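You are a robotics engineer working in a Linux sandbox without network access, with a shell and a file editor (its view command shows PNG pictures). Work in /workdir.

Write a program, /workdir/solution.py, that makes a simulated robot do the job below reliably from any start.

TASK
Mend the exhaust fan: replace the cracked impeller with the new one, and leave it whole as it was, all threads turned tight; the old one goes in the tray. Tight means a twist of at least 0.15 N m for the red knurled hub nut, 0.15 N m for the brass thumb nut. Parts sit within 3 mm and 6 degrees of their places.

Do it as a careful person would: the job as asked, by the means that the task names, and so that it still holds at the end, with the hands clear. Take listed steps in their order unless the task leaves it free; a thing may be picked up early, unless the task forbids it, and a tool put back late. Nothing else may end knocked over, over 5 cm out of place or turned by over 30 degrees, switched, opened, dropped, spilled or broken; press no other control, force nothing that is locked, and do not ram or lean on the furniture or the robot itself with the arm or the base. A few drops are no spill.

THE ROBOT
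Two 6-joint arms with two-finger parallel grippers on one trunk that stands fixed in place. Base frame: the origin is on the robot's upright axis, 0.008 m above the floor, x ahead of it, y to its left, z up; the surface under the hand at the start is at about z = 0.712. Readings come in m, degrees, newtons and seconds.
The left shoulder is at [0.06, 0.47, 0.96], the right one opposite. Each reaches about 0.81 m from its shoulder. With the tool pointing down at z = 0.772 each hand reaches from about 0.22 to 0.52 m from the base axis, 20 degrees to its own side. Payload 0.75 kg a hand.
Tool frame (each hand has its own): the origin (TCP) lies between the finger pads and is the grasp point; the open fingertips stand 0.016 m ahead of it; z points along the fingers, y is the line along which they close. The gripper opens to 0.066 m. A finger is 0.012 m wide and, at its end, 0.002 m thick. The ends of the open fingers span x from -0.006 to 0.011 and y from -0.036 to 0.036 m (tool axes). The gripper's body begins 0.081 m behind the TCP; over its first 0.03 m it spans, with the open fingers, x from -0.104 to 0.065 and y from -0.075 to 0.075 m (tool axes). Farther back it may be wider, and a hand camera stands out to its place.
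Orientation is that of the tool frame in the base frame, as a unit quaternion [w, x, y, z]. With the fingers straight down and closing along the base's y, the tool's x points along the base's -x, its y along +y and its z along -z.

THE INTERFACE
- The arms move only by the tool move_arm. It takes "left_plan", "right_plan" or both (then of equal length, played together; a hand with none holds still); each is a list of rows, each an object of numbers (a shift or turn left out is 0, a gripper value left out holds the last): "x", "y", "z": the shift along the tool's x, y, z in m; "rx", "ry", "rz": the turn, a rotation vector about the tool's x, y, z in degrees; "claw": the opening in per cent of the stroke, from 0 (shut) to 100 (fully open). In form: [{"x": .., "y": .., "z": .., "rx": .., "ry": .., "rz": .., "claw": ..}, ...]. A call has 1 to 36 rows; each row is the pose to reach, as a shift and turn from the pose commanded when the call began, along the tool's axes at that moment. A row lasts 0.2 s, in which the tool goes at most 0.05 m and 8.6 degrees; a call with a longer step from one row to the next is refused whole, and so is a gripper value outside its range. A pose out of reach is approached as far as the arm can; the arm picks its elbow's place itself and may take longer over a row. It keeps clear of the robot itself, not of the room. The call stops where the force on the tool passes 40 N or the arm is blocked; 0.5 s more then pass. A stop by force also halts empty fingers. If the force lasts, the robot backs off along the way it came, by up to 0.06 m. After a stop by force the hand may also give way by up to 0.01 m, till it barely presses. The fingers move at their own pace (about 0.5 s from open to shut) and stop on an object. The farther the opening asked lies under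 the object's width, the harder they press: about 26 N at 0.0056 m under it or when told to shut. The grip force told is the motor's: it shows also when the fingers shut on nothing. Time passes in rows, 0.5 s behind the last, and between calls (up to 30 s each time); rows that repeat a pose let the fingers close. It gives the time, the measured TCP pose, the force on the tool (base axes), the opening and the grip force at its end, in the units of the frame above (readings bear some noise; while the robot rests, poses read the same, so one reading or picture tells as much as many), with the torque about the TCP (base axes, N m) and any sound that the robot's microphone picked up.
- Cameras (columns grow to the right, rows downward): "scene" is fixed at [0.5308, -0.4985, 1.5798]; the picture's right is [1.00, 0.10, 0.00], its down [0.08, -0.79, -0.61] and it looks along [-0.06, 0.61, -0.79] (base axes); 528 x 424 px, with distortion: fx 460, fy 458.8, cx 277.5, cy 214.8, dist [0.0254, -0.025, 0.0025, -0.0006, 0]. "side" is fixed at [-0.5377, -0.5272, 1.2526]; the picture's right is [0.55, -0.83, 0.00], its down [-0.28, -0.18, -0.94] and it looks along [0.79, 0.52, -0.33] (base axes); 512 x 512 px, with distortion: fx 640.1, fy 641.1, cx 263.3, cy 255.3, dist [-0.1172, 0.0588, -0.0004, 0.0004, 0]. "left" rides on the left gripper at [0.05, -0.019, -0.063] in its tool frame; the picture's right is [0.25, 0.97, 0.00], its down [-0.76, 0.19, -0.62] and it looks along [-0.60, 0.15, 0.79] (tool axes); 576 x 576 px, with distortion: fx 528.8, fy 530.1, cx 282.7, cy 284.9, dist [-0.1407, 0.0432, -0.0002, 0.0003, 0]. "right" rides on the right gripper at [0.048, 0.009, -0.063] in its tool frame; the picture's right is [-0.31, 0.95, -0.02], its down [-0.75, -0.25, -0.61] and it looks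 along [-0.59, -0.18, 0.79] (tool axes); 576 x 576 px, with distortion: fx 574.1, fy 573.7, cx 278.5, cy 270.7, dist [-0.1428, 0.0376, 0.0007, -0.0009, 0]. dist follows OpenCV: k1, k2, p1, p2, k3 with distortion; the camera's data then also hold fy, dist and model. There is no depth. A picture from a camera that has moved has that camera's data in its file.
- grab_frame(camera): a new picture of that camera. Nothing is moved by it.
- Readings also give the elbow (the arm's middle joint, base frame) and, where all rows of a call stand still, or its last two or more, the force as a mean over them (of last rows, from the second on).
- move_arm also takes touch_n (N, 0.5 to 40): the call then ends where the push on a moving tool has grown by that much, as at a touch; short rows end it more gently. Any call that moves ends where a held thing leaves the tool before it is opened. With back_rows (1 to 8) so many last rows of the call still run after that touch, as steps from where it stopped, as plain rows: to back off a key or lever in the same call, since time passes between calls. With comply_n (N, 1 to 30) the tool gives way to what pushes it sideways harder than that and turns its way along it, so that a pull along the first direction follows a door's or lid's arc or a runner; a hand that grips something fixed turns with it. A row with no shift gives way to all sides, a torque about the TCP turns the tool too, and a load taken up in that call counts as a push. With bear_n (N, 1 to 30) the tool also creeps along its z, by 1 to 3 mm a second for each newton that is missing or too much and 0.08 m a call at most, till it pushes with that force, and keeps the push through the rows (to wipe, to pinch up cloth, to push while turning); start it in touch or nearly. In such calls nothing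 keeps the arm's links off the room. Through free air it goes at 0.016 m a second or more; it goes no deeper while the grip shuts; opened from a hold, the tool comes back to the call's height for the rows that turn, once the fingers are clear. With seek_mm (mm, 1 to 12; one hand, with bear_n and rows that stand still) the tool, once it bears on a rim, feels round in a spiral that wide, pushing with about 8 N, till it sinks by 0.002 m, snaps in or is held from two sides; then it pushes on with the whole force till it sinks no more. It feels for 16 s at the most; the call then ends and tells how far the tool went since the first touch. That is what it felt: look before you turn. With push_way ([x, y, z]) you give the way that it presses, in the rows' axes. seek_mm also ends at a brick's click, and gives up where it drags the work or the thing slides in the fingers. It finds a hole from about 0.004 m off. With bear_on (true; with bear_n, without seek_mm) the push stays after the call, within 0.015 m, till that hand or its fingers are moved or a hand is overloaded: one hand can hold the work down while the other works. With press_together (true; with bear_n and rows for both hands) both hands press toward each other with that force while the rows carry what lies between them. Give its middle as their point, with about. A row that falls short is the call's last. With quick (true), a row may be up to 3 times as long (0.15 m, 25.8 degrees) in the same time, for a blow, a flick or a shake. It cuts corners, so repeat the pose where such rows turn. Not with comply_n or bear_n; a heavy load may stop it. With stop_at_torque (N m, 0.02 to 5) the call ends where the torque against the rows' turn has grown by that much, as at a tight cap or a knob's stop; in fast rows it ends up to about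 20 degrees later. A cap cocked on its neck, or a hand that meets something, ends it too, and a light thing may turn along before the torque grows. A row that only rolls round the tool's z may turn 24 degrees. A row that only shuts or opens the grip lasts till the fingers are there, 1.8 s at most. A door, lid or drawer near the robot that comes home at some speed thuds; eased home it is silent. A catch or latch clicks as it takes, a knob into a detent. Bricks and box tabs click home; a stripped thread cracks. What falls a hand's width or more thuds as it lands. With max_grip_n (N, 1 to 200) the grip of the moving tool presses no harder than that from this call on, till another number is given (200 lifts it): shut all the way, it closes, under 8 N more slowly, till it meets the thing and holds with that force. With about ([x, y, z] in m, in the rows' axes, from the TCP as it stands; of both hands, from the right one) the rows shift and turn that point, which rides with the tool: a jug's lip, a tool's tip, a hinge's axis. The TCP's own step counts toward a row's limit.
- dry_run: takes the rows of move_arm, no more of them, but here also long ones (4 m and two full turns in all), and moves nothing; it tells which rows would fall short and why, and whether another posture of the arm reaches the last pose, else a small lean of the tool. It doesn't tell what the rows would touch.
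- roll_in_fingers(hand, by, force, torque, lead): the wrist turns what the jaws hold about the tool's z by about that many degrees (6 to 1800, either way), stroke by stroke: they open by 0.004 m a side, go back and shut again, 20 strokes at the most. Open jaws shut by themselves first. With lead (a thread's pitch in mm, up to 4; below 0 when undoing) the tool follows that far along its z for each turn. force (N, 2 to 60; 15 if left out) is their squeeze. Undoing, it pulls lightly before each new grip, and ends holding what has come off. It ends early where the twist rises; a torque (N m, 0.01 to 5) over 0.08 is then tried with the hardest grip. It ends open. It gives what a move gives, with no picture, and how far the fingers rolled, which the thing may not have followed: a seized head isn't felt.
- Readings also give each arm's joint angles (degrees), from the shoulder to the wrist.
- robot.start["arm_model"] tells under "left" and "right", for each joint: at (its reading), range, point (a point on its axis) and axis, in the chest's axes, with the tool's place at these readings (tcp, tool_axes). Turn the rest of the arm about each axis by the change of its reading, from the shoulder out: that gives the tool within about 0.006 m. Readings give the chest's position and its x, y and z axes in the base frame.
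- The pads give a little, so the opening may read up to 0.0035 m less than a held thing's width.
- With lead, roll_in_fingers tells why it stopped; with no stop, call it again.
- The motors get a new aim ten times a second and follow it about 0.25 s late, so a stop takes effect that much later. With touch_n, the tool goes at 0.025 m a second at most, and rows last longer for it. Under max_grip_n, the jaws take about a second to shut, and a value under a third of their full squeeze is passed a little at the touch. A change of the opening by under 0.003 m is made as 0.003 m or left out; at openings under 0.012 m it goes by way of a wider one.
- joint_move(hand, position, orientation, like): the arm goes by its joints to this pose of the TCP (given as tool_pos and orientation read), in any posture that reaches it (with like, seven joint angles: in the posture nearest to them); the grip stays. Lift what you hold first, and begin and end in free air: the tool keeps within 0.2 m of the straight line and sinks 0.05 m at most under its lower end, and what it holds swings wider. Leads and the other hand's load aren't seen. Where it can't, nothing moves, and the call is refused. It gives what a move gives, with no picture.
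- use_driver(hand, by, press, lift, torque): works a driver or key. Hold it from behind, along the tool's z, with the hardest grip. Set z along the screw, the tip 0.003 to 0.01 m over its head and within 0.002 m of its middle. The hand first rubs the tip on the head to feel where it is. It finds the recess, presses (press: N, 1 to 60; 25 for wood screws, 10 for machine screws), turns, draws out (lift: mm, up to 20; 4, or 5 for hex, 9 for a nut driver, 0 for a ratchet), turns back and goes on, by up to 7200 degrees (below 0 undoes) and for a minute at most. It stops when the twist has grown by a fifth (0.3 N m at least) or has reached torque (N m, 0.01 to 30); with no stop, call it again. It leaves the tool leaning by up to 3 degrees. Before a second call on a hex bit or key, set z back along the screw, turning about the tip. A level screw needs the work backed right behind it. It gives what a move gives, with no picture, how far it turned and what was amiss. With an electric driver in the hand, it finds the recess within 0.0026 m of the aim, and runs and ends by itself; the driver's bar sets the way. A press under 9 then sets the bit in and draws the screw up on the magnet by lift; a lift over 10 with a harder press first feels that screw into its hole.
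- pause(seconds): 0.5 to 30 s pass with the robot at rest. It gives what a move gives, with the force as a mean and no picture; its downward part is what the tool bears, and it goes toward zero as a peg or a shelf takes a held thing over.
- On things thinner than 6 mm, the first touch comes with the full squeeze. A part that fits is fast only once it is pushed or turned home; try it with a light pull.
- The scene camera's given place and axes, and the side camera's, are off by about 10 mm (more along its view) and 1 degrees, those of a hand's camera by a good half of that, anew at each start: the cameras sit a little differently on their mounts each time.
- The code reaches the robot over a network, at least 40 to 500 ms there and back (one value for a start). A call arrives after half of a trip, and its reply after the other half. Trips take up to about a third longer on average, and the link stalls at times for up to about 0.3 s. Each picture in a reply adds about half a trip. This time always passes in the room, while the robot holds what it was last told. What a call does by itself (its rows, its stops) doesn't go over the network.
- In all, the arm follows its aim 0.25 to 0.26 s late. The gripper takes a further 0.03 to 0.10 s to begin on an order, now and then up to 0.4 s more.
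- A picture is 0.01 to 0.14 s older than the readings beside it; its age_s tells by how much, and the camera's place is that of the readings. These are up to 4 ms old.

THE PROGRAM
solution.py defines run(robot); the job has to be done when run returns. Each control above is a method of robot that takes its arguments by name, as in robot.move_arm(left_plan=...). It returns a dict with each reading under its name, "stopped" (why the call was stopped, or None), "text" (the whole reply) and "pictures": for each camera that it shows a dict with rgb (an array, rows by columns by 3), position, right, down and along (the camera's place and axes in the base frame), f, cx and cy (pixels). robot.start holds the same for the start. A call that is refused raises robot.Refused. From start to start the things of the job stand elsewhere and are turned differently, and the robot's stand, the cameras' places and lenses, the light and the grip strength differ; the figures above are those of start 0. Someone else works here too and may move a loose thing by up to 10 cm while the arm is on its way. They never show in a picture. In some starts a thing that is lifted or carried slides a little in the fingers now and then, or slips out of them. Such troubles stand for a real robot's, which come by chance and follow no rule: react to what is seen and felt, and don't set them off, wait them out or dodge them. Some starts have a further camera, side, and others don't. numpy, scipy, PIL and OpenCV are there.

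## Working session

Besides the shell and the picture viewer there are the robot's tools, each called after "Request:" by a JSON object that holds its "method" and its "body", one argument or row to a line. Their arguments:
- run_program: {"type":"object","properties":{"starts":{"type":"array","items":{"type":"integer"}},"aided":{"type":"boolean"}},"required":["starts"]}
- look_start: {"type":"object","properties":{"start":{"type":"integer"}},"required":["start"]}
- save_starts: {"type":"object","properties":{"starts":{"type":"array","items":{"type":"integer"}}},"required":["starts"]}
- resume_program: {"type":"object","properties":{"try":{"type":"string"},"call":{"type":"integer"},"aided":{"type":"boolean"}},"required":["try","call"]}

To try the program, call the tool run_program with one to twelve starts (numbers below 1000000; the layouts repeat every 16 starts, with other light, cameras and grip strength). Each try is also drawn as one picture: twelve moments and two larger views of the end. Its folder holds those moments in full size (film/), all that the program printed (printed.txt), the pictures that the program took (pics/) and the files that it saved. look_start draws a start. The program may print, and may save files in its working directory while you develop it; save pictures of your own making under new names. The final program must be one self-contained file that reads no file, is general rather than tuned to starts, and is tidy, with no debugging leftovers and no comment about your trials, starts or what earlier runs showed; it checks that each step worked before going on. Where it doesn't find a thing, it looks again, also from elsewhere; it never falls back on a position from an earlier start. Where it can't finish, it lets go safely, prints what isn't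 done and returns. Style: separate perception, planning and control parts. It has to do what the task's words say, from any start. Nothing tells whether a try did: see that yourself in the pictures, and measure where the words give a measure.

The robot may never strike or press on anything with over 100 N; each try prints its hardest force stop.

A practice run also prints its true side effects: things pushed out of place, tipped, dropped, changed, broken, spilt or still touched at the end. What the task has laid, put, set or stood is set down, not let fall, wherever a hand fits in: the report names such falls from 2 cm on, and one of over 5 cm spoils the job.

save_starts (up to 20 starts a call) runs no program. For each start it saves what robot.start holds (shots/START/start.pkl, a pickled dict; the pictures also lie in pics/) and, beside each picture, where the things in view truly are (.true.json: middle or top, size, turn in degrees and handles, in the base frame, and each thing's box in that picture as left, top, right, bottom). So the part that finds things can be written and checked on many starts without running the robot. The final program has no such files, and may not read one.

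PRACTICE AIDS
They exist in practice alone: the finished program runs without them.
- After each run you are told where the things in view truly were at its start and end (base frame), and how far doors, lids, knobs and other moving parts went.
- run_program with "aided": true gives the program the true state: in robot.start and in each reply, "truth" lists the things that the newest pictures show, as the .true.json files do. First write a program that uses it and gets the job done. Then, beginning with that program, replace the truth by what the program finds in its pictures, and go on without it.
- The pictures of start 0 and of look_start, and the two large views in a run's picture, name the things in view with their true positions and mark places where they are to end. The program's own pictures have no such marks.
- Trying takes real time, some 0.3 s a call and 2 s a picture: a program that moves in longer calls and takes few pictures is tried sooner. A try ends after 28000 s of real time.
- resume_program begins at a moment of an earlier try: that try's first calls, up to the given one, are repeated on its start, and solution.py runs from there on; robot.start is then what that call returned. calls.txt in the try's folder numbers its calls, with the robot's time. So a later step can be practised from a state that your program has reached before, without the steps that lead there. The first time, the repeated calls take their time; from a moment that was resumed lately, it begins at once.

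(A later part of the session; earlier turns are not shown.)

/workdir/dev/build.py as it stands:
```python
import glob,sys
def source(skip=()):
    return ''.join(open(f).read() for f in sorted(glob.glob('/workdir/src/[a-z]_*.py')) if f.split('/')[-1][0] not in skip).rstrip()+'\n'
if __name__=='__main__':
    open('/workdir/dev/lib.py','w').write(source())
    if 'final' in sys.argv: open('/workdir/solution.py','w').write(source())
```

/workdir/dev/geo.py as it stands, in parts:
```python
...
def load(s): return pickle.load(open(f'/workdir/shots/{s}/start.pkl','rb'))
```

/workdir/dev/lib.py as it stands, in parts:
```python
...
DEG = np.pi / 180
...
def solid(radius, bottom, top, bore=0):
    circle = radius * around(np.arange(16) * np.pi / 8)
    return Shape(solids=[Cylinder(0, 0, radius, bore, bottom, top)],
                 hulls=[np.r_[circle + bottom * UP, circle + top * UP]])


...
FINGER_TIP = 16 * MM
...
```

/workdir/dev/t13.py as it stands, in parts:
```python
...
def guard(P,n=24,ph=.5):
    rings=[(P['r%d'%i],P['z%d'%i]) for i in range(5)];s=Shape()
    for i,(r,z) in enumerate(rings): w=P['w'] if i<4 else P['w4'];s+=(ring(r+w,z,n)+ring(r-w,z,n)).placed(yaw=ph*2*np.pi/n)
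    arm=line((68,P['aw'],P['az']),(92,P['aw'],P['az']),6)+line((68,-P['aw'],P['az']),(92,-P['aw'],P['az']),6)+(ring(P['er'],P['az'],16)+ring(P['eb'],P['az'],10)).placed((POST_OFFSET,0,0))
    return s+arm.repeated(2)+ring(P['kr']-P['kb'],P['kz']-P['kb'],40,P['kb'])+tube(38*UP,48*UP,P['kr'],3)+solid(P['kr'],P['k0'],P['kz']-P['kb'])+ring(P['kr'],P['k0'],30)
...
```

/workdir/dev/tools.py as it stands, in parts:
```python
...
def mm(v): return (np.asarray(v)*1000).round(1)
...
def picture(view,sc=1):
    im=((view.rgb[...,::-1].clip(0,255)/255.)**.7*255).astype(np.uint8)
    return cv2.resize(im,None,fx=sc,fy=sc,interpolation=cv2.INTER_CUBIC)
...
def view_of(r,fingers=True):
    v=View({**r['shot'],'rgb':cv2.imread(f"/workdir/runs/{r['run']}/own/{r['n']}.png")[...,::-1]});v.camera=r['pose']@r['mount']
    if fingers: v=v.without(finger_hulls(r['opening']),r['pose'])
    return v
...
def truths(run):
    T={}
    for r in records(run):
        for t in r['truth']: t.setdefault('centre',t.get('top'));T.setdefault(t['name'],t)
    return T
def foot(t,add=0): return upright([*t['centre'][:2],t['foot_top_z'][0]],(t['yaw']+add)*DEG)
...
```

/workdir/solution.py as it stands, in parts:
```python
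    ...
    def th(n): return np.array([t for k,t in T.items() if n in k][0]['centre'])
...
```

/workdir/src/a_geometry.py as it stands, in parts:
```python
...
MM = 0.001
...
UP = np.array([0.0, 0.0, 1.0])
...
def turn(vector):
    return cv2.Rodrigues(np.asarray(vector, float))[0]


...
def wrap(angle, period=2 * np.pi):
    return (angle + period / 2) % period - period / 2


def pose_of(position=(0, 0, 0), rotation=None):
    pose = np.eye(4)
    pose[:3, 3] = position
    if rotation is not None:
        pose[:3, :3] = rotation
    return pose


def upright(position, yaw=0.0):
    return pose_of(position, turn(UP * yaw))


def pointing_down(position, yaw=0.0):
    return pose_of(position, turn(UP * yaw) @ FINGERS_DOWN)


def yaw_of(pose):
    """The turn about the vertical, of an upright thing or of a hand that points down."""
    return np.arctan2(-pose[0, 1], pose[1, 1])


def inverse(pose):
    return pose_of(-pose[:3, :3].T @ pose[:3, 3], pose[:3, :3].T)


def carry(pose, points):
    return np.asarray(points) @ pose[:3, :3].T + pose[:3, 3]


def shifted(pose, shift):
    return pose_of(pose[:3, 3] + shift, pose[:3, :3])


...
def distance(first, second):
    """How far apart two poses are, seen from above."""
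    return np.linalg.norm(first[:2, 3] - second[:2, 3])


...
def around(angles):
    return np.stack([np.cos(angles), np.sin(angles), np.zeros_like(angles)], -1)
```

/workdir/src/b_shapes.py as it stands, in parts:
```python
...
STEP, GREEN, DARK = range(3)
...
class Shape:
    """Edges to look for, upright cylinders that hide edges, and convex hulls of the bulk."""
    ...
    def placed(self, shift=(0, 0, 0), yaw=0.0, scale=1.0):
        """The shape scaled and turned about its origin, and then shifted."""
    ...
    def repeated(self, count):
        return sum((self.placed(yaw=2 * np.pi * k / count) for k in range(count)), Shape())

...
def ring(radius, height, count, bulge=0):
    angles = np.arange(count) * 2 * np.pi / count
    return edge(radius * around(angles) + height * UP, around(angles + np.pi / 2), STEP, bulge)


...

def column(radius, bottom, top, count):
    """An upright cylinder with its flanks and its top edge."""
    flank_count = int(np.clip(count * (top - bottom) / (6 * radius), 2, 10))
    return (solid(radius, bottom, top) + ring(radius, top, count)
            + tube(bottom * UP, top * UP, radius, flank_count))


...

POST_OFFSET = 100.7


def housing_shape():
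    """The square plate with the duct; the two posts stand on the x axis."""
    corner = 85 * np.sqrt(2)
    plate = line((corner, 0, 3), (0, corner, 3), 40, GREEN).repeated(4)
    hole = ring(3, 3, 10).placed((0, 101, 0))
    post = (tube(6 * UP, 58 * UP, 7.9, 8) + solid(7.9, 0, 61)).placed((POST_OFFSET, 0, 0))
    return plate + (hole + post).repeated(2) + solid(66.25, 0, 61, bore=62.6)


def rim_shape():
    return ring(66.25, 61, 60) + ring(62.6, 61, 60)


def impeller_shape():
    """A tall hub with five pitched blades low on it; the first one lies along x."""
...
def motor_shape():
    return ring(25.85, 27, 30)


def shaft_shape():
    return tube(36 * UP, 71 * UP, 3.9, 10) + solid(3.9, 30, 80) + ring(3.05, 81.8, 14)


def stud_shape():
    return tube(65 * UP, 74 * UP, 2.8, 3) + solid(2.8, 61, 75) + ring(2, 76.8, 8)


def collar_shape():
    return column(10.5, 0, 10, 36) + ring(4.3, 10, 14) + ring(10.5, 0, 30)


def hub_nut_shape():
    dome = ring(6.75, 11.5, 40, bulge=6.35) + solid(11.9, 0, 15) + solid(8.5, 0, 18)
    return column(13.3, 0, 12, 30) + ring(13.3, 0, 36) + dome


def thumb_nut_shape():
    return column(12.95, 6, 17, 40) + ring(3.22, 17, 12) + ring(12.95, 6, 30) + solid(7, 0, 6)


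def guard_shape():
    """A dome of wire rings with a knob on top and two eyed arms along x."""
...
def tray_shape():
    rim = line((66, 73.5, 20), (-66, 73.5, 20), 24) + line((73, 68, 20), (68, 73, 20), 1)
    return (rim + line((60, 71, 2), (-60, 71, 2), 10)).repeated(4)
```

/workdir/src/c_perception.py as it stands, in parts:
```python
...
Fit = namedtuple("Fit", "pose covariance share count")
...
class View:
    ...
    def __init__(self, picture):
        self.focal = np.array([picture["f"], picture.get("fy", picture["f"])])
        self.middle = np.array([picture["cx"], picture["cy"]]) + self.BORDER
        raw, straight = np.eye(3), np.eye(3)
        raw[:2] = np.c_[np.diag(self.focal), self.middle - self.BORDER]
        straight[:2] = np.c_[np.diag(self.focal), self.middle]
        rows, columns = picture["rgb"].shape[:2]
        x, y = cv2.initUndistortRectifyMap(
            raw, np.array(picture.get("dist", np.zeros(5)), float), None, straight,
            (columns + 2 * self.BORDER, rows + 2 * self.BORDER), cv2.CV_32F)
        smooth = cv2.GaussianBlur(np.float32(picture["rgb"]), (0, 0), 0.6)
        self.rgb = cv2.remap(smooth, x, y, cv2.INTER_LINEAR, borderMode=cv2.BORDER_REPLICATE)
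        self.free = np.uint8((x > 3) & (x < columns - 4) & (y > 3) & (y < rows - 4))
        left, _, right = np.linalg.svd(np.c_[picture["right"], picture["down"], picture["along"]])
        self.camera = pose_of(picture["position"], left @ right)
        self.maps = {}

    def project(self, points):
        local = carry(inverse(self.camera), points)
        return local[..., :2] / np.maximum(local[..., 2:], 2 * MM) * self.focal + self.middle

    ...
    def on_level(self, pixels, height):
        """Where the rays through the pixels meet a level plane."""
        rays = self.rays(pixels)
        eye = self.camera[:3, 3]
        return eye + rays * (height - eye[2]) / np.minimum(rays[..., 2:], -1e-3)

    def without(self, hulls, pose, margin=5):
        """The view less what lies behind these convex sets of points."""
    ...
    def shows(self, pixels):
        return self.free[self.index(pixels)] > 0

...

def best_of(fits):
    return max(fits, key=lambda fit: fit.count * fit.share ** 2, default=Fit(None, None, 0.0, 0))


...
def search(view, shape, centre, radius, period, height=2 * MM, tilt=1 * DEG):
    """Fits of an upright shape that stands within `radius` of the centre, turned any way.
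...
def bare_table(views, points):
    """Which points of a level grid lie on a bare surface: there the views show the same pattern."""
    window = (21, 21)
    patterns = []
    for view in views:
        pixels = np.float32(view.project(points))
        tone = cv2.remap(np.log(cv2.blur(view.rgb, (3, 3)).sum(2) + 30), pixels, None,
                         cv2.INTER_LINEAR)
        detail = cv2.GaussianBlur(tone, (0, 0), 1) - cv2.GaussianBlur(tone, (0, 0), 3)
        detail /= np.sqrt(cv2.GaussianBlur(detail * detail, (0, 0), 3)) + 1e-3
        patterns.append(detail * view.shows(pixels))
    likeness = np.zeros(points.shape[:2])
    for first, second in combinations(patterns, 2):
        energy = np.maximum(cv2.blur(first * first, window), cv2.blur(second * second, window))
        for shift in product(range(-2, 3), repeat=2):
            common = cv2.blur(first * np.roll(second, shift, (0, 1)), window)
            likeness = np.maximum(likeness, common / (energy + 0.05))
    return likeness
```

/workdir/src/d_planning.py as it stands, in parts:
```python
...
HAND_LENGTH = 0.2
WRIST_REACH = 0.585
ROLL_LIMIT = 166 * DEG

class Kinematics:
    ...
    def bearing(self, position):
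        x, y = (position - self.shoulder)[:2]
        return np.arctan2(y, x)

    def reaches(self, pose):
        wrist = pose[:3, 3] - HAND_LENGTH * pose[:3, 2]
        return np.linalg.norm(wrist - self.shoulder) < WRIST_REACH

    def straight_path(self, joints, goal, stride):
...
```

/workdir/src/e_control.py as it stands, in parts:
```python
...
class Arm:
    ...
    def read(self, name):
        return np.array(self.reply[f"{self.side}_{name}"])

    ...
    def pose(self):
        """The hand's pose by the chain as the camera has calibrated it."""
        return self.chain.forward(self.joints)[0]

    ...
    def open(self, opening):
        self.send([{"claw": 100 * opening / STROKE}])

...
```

View /workdir/v/a.png

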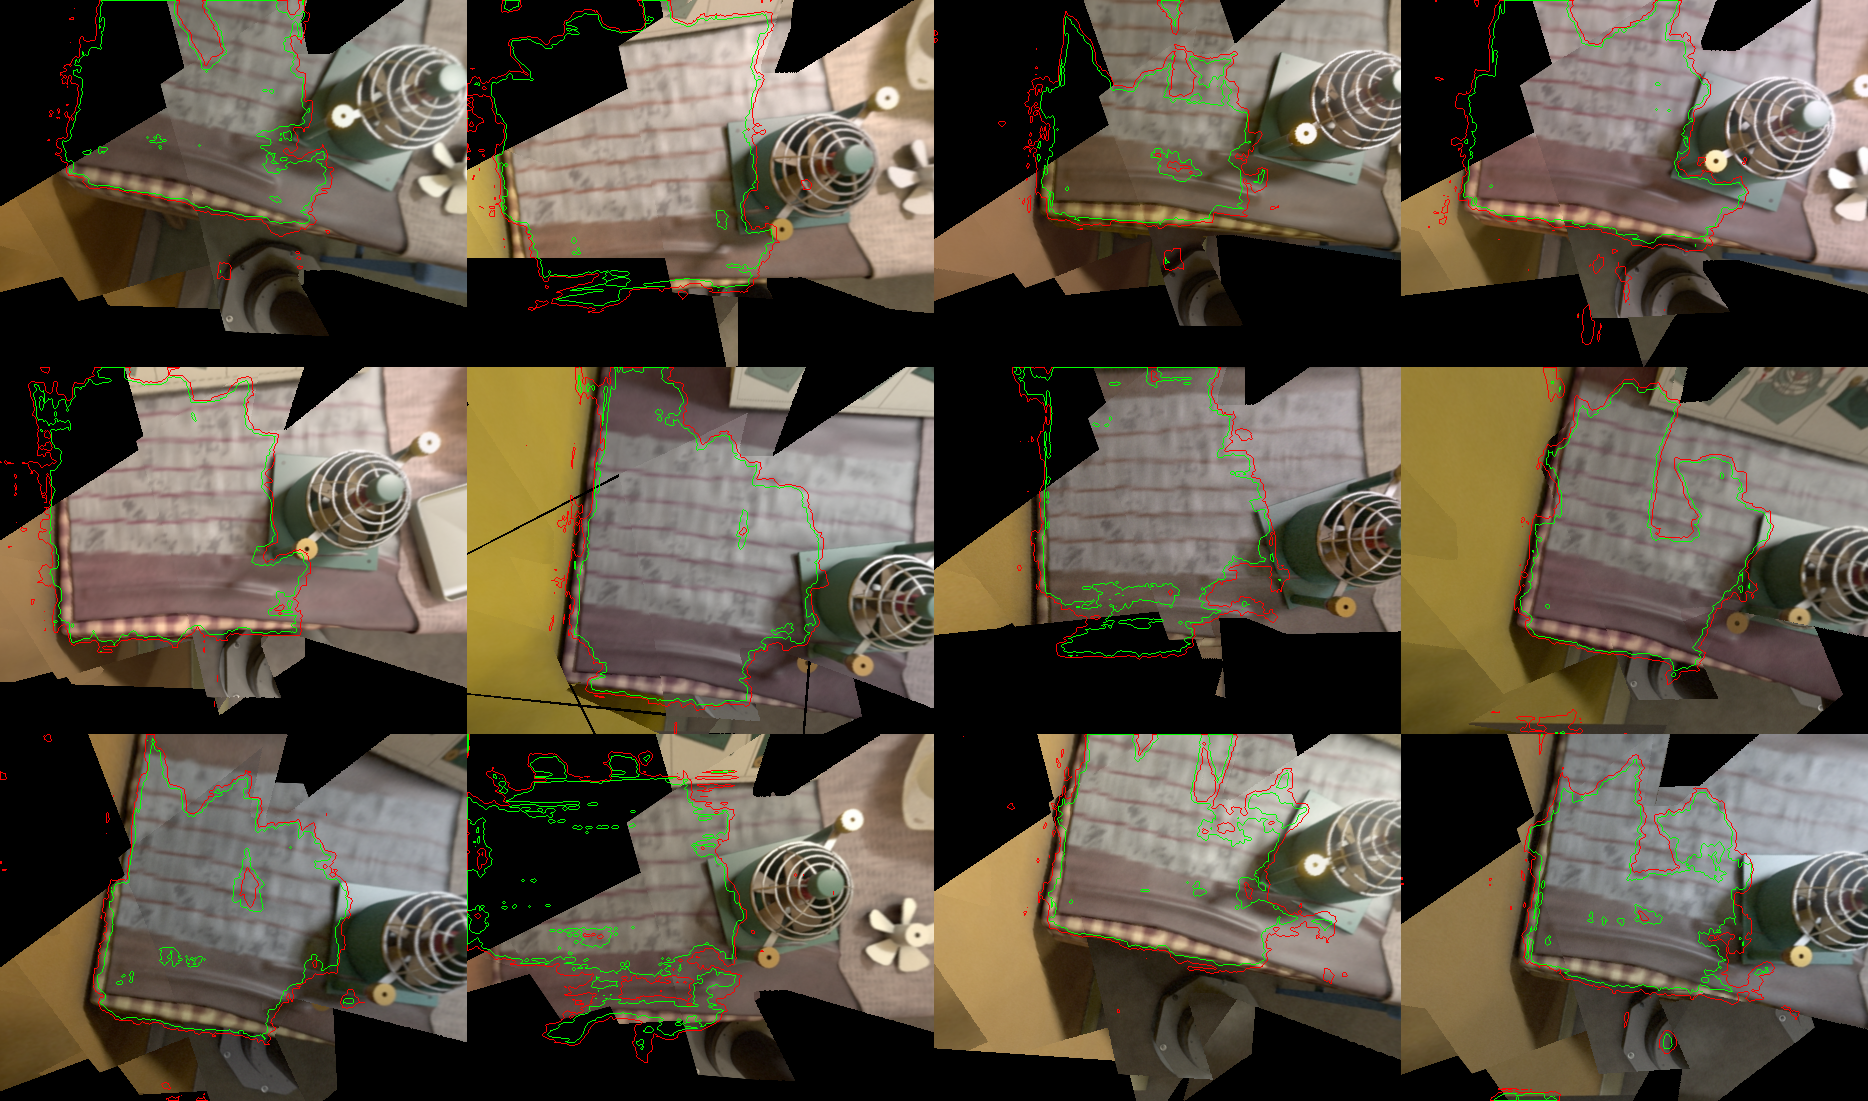

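```bash
cd /workdir && python - <<'E'
p='src/c_perception.py';s=open(p).read()
s=s.replace('''        left, _, right = np''','''        self.free[[0, -1]] = self.free[:, [0, -1]] = 0
        left, _, right = np''').replace('''    return likeness
''','''    return likeness > 0.55
''')
s=s.rstrip()+'''


class Thing:
    """Something with a shape, a last known pose, and the turn after which it looks the same."""

    def __init__(self, name, shape, period=0.0):
        self.name, self.shape, self.period = name, shape, period
        self.pose = None

    def turned_like(self, pose, yaw):
        """Of the poses that look like the given one, that with its yaw nearest to `yaw`."""
        angle = wrap(yaw - yaw_of(pose))
        if self.period:
            angle -= wrap(angle, self.period)
        return pose @ upright((0, 0, 0), angle)


class Part(Thing):
    """A part of the fan. It sits on a pin (the shaft or the studs) that ends at `pin` height.

    It is gripped where it is `width` wide, with the fingertips `tips` above its foot.
    """

    def __init__(self, name, shape, scale, seat, pin, width, tips, period=0.0, pitch=0.0):
        super().__init__(name, shape.placed(scale=scale), period)
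        self.seat = upright(scale * np.array(seat, float))
        self.travel = scale * (pin - seat[2])
        self.width, self.tips, self.pitch = scale * width, scale * tips, scale * pitch
        self.on_pin = True
        self.rise = 0.0
        self.parking = None


class Bench:
    """What is known about the fan, its parts and the tray."""

    def __init__(self, scale):
        self.scale = scale
        self.fan = Thing("fan", housing_shape().placed(scale=scale), np.pi)
        self.tray = Thing("tray", tray_shape().placed(scale=MM), np.pi / 2)
        self.near_nut, self.far_nut = (
            Part(name, thumb_nut_shape(), scale, (x, 0, 65), STUD_TOP, 26, 4.5, pitch=1)
            for name, x in (("near thumb nut", -POST_OFFSET), ("far thumb nut", POST_OFFSET)))
        self.guard = Part("guard", guard_shape(), scale, (0, 0, 61), STUD_TOP, 32, 40, np.pi)
        self.hub_nut = Part("hub nut", hub_nut_shape(), scale, (0, 0, 72), SHAFT_TOP, 26.6, 2.5,
                            pitch=1.25)
        self.collar = Part("collar", collar_shape(), scale, (0, 0, 62), SHAFT_TOP, 21, 2.2)
        self.old, self.new = (
            Part(name, impeller_shape(), scale, (0, 0, 32), SHAFT_TOP, 34, 18.5, 2 * np.pi / 5)
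            for name in ("cracked impeller", "new impeller"))
        self.new.on_pin = False
        self.parts = [self.near_nut, self.far_nut, self.guard, self.hub_nut, self.collar,
                      self.old, self.new]
        self.table = None

    def set_fan(self, pose):
        self.fan.pose = pose
        for part in self.parts:
            if part.on_pin:
                part.pose = self.above_seat(part, part.rise)

    def above_seat(self, part, rise):
        return self.fan.pose @ shifted(part.seat, rise * UP)

    def assembly(self, without=None):
        """The fan's shape with the parts that are on it; a guard hides what is under it."""
        shape = housing_shape() + stud_shape().placed((POST_OFFSET, 0, 0)).repeated(2)
        parts = [self.near_nut, self.far_nut, self.guard]
        if not self.guard.on_pin:
            shape += rim_shape() + shaft_shape()
            parts = self.parts
            if not (self.old.on_pin or self.new.on_pin):
                shape += motor_shape()
        return sum((part.shape.placed(part.seat[:3, 3] + part.rise * UP, yaw_of(part.seat))
                    for part in parts if part.on_pin and part is not without),
                   shape.placed(scale=self.scale))

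    def shape_of(self, thing):
        return self.assembly() if thing is self.fan else thing.shape

    def standing(self, *besides):
        """The things whose places on the table are known."""
        things = [self.fan, self.tray] + [part for part in self.parts if not part.on_pin]
        return [thing for thing in things if thing.pose is not None and thing not in besides]

    def in_tray(self, pose):
        return abs(carry(inverse(self.tray.pose), pose[:3, 3])[:2]).max() < 30 * MM

    def scan(self, view, thing, centre, radius):
        """The best fit of a thing on the table near the centre, where nothing else stands."""
        for other in self.standing(thing, self.tray):
            view = view.without(self.shape_of(other).hulls, other.pose)
        level = np.r_[centre[:2], self.table]
        eye = view.camera[:3, 3]
        unsure = 0.04 * (eye[2] - self.table) if thing is self.tray else 3 * MM
        fit = best_of(search(view, self.shape_of(thing), level, radius, thing.period, unsure))
        if fit.count and thing is self.tray:
            position = view.on_level(view.project(fit.pose[:3, 3]), self.table)
            return fit._replace(pose=upright(position, yaw_of(fit.pose)))
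        return fit


'''
open(p,'w').write(s)
p='src/b_shapes.py';s=open(p).read()
s=s.replace('POST_OFFSET = 100.7\n','POST_OFFSET, STUD_TOP, SHAFT_TOP, TRAY_FLOOR = 100.7, 76.8, 81.8, 4\n').replace('ring(3.05, 81.8','ring(3.05, SHAFT_TOP').replace('ring(2, 76.8','ring(2, STUD_TOP')
s=s.replace('''def column(''','''def slab(corner, top):
    """The bulk of a square plate, given by one corner."""
    square = np.array([turn(UP * k * np.pi / 2) @ corner for k in range(4)])
    return Shape(hulls=[np.r_[square, square + top * UP]])


def column(''').replace("40, GREEN).repeated(4)\n","40, GREEN).repeated(4) + slab((corner, 0, 0), 3)\n").replace("(-60, 71, 2), 10)).repeated(4)","(-60, 71, 2), 10)).repeated(4) + slab((80, 80, 0), 20)")
open(p,'w').write(s)
p='src/a_geometry.py';s=open(p).read()
s=s.replace('''def inverse(''','''def tilt_of(pose):
    return np.arccos(np.clip(pose[2, 2], -1, 1))


def levelled(pose):
    return upright(pose[:3, 3], yaw_of(pose))


def inverse(''')
open(p,'w').write(s)
E
python dev/build.py; cat > dev/t17.py <<'E'
from tools import *
out=pickle.load(open('/tmp/cal.pkl','rb'));ims=[]
for run,(c,R) in out.items():
    T=truths(run);b=Bench(c.size*.96*MM);b.set_fan(c.landmark);b.table=c.landmark[2,3];W=c.landmark@inverse(foot(T['green exhaust fan'],45));s=run
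    for tag in('v1','v2','p1'):
      v=view_of(R[tag]);im=None
      for th in(b.tray,b.new):
        t=time.time();f=b.scan(v,th,np.array([.4,0.]),.5)
        s+=' | %s %.0fs %.2f/%d %d'%(th.name[0],time.time()-t,f.share,f.count,distance(f.pose,W@foot(T[th.name]))*1000)
    print(s)
E
timeout 550 python -u dev/t17.py
```

```text
015_start0 | t 1s 0.79/110 7 | n 0s 0.97/142 4 | t 1s 0.93/130 4 | n 0s 1.00/152 4 | t 0s 0.70/98 802 | n 0s 0.49/72 610
015_start1 | t 1s 0.76/107 4 | n 0s 0.93/138 2 | t 1s 0.91/128 4 | n 0s 0.97/148 2 | t 0s 0.60/84 680 | n 0s 0.45/66 447
015_start2 | t 1s 0.85/119 4 | n 0s 0.98/144 6 | t 1s 0.90/126 6 | n 0s 0.99/148 3 | t 0s 0.62/87 787 | n 0s 0.63/83 543
015_start4 | t 1s 0.48/67 194 | n 0s 0.95/140 3 | t 1s 0.76/106 2 | n 0s 0.99/150 4 | t 0s 0.60/83 782 | n 0s 0.62/78 565
015_start5 | t 1s 0.90/125 7 | n 0s 0.99/144 1 | t 1s 0.86/121 2 | n 0s 0.95/141 0 | t 0s 0.56/79 598 | n 0s 0.52/76 603
015_start7 | t 1s 0.65/66 30 | n 0s 0.97/143 2 | t 1s 0.97/87 3 | n 0s 0.99/144 1 | t 0s 0.54/76 796 | n 0s 0.57/66 536
015_start8 | t 1s 0.85/112 3 | n 0s 0.94/135 2 | t 1s 0.84/117 2 | n 0s 0.98/144 1 | t 0s 0.55/77 645 | n 0s 0.68/100 784
015_start9 | t 1s 0.60/84 472 | n 0s 0.94/125 3 | t 1s 0.69/97 475 | n 0s 0.66/97 473 | t 0s 0.60/84 801 | n 0s 0.45/66 703
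015_start10 | t 1s 0.88/123 5 | n 0s 0.95/137 3 | t 1s 0.75/82 483 | n 0s 0.65/95 479 | t 0s 0.69/97 912 | n 0s 0.61/86 716
015_start13 | t 1s 0.94/132 6 | n 0s 0.97/144 0 | t 1s 0.87/122 20 | n 0s 0.94/146 16 | t 0s 0.62/87 582 | n 0s 0.49/72 433
015_start14 | t 1s 0.94/131 4 | n 0s 0.94/128 3 | t 1s 0.89/125 4 | n 0s 0.96/146 3 | t 0s 0.80/112 766 | n 0s 0.64/94 539
015_start15 | t 1s 0.94/118 2 | n 0s 0.57/82 103 | t 1s 0.95/133 2 | n 0s 0.97/124 3 | t 0s 0.69/96 596 | n 0s 0.73/53 784
```

```bash
cd /workdir && python - <<'E'
p='src/c_perception.py';s=open(p).read()
s=s.replace('''def best_of(fits):
    return max(fits, key=lambda fit: fit.count * fit.share ** 2, default=Fit(None, None, 0.0, 0))
''','''def quality(fit):
    return fit.count * fit.share ** 2


def best_of(fits):
    return max(fits, key=quality, default=Fit(None, None, 0.0, 0))


def most_agreed(fits):
    """Of fits in several views, the one that the others bear out best."""
    def support(fit):
        return quality(fit) + sum(quality(other) for other in fits
                                  if distance(fit.pose, other.pose) < 20 * MM) * 3

    return max(fits, key=support, default=None)
''').replace('''    def __init__(self, name, shape, period=0.0):
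        self.name, self.shape, self.period = name, shape, period
        self.pose = None
''','''    def __init__(self, name, shape, period=0.0):
        self.name, self.shape, self.period = name, shape, period
        self.pose = None
        self.on_pin = False
''')
open(p,'w').write(s)

p='src/d_planning.py';s=open(p).read()
s=s.replace("WRIST_REACH = 0.585\n","WRIST_REACH = 0.588\nTRUNK_FRONT = 0.25\n")
s=s.replace('''    def reaches(self, pose):
        wrist = pose[:3, 3] - HAND_LENGTH * pose[:3, 2]
        return np.linalg.norm(wrist - self.shoulder) < WRIST_REACH
''','''    def spare_reach(self, pose):
        wrist = pose[:3, 3] - HAND_LENGTH * pose[:3, 2]
        return WRIST_REACH - np.linalg.norm(wrist - self.shoulder)

    def within_reach(self, pose):
        """The pose, drawn toward the shoulder as far as the arm's length demands."""
        for _ in range(4):
            outward = around(self.bearing(pose[:3, 3]))
            pose = shifted(pose, min(self.spare_reach(pose), 0) * outward)
        return pose
''')
s=s.rstrip()+'''


def vantage(chain, target, height, swing=0.0):
    """A pose of the hand from which its camera sees the target and what is round it."""
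    heading = chain.bearing(target) + swing
    position = target + height * (UP - 0.6 * around(heading))
    position[0] = max(position[0], TRUNK_FRONT)
    position = chain.within_reach(pointing_down(position))[:3, 3]
    x, y, _ = target - position + 0.02 * around(heading)
    return pointing_down(position, np.arctan2(y, x))


def grasp(part, pose, heading, lean=0.0):
    """The hand's pose to hold a part, the fingers leaning toward the heading.

    A nut is held on the axis that the hand rolls about, other parts in the middle of the pads.
    """
    pads = np.array([(0.4 if part.pitch else 2) * MM, 0, FINGER_TIP - 5 * MM])
    middle = carry(pose, (part.tips + 5 * MM + 4 * MM * np.sin(lean)) * UP)
    return pointing_down(middle, heading) @ pose_of(rotation=turn((0, -lean, 0))) @ pose_of(-pads)


def least_lean(chain, part, *places):
    """The least lean with which the hand gets to the part at each (pose, heading); else None."""
    for lean in np.arange(0, 37, 3) * DEG:
        if all(chain.spare_reach(grasp(part, pose, heading, lean)) > 6 * MM
               for pose, heading in places):
            return lean
    return None


def workplace(chain, bench):
    """The fan's pose nearest to its present one where the hand stands upright on each nut."""
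    inward = -around(chain.bearing(bench.far_nut.pose[:3, 3]))
    lacking = -chain.spare_reach(grasp(bench.far_nut, bench.far_nut.pose, 0))
    return shifted(bench.fan.pose, inward * (lacking + 16 * MM if lacking > -6 * MM else 0))


class Floor:
    """A map of the table top: where it is known to be, and where there is room on it."""

    CELL = 4.5 * MM

    def __init__(self, views, height):
        x, y = np.meshgrid(np.arange(0.12, 0.8, self.CELL / 3),
                           np.arange(-0.45, 0.85, self.CELL / 3), indexing="ij")
        points = np.stack([x, y, np.full_like(x, height)], -1)
        self.points = points[::3, ::3]
        bare = np.uint8(bare_table(views, points)[::3, ::3])
        for operation in (cv2.MORPH_OPEN, cv2.MORPH_CLOSE):
            bare = cv2.morphologyEx(bare, operation, self.disc(18 * MM))
        self.table = bare

    def disc(self, radius):
        return cv2.getStructuringElement(cv2.MORPH_ELLIPSE,
                                         (2 * round(radius / self.CELL) + 1,) * 2)

    def footprint(self, shape, pose, margin):
        mask = np.zeros_like(self.table)
        for hull in shape.hulls:
            cells = (carry(pose, hull) - self.points[0, 0])[:, 1::-1] / self.CELL
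            cv2.fillConvexPoly(mask, cv2.convexHull(np.int32(np.round(cells))), 1)
        return cv2.dilate(mask, self.disc(margin))

    def add_under(self, thing):
        self.table |= self.footprint(thing.shape, thing.pose, 35 * MM)

    def distances(self, position):
        return np.linalg.norm((self.points - position)[..., :2], axis=-1)

    def roomy(self):
        """Where the hand keeps clear of all that may be tall; the robot's own side is open."""
        behind = np.ones((round(0.09 / self.CELL), 1), np.uint8)
        low = cv2.morphologyEx(self.table, cv2.MORPH_CLOSE, self.disc(35 * MM))
        return cv2.erode(cv2.dilate(low, behind, anchor=(0, 0)), self.disc(0.1)) > 0

    def spot(self, shape, yaws, taken, costs, margin):
        """The cheapest pose at which the shape keeps its distance from each (shape, pose) taken."""
        free = cv2.erode(self.table, self.disc(14 * MM))
        for other, pose in taken:
            free &= 1 - self.footprint(other, pose, 0)
        half, options = round(0.15 / self.CELL), []
        for yaw in yaws:
            own = self.footprint(shape, upright(self.points[half, half], yaw), margin)
            fitting = np.where(cv2.erode(free, own[:2 * half + 1, :2 * half + 1]), costs, np.inf)
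            cell = np.unravel_index(fitting.argmin(), fitting.shape)
            options.append((fitting[cell], upright(self.points[cell], yaw)))
        cost, pose = min(options, key=lambda option: option[0])
        return pose if np.isfinite(cost) else None


def plan_parking(floor, chain, bench, fan_pose):
    """A place for each part that comes off, as far apart as the room allows; else None."""
    from_shoulder = floor.distances(chain.shoulder)
    from_fan = floor.distances(fan_pose[:3, 3])
    handy = (floor.roomy() & (floor.points[..., 0] > TRUNK_FRONT + 0.04)
             & (from_shoulder < WRIST_REACH - 0.025) & (from_fan > 0.13))
    stretch = np.where(handy, 0.5 * abs(from_shoulder - 0.4), np.inf)
    for margin in np.array([34, 28, 22, 16]) * MM:
        taken = [(thing.shape, thing.pose) for thing in bench.standing()]
        taken.append((bench.fan.shape, fan_pose))
        places = {}
        for part in (bench.guard, bench.old, bench.near_nut, bench.far_nut, bench.hub_nut,
                     bench.collar):
            yaws = np.arange(-90, 31, 30) * DEG if part is bench.guard else [0, part.period / 2]
            large = part in (bench.guard, bench.old)
            shape = solid(56, 0, 30).placed(scale=bench.scale) if part is bench.old else part.shape
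            costs = stretch + abs(from_fan - (0.32 if large else 0))
            places[part] = floor.spot(shape, yaws, taken, costs, margin / 2 if large else margin)
            if places[part] is None:
                break
            taken.append((shape, places[part]))
        else:
            return places
    return None


'''
open(p,'w').write(s)
E
python dev/build.py; cat > dev/t17.py <<'E'
from tools import *
out=pickle.load(open('/tmp/cal.pkl','rb'));ims=[]
for run,(c,R) in out.items():
    T=truths(run);b=Bench(c.size*.96*MM);b.set_fan(c.landmark);b.table=c.landmark[2,3];W=c.landmark@inverse(foot(T['green exhaust fan'],45));s=run
    for th in(b.tray,b.new): th.pose=W@foot(T[th.name])
    vs=[view_of(R[t]) for t in('v2','v1','p1','p2','p3','p4')];t=time.time();fl=Floor(vs,b.table)
    for th in b.standing(): fl.add_under(th)
    w=workplace(c.chain,b);pl=plan_parking(fl,c.chain,b,w);print(run,time.time()-t,mm(distance(w,b.fan.pose)),pl is not None)
    ims.append(floor_picture(fl,vs,b,pl,w))
cv2.imwrite('v/a.png',np.vstack([np.hstack(ims[i:i+4]) for i in(0,4,8)]))
E
cat >> dev/tools.py <<'E'
def floor_picture(fl,vs,b,pl,w):
    P=cv2.resize(fl.points,None,fx=2,fy=2);im=np.zeros(P.shape,np.uint8)
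    for v in vs[::-1]:
        U=np.float32(v.project(P));m=v.shows(U);im[m]=cv2.remap(picture(v),U,None,1)[m]
    def con(m,col): cv2.drawContours(im,cv2.findContours(cv2.resize(np.uint8(m),None,fx=2,fy=2),cv2.RETR_LIST,1)[0],-1,col,1)
    con(fl.table,(0,255,0));con(fl.roomy(),(0,255,255));con(fl.footprint(b.fan.shape,w,0),(255,255,0))
    for th in b.standing(): con(fl.footprint(th.shape,th.pose,0),(255,0,0))
    for p,T in (pl or {}).items(): con(cv2.morphologyEx(fl.footprint(p.shape,T,0),cv2.MORPH_CLOSE,np.ones((3,3))),(0,0,255))
    return im[::-1,::-1][:,20:480]
E
timeout 550 python -u dev/t17.py
```

```text
015_start0 0.48751115798950195 42.9 True
015_start1 0.4517943859100342 0.0 True
015_start2 0.49025893211364746 61.1 False
015_start4 0.48006629943847656 0.0 True
015_start5 0.438976526260376 0.0 True
015_start7 0.4407191276550293 0.0 True
015_start8 0.4458658695220947 0.0 True
015_start9 0.47956180572509766 0.0 True
015_start10 0.46786069869995117 0.0 True
015_start13 0.4553711414337158 0.0 True
015_start14 0.4699232578277588 52.4 True
015_start15 0.5019006729125977 15.2 True
```

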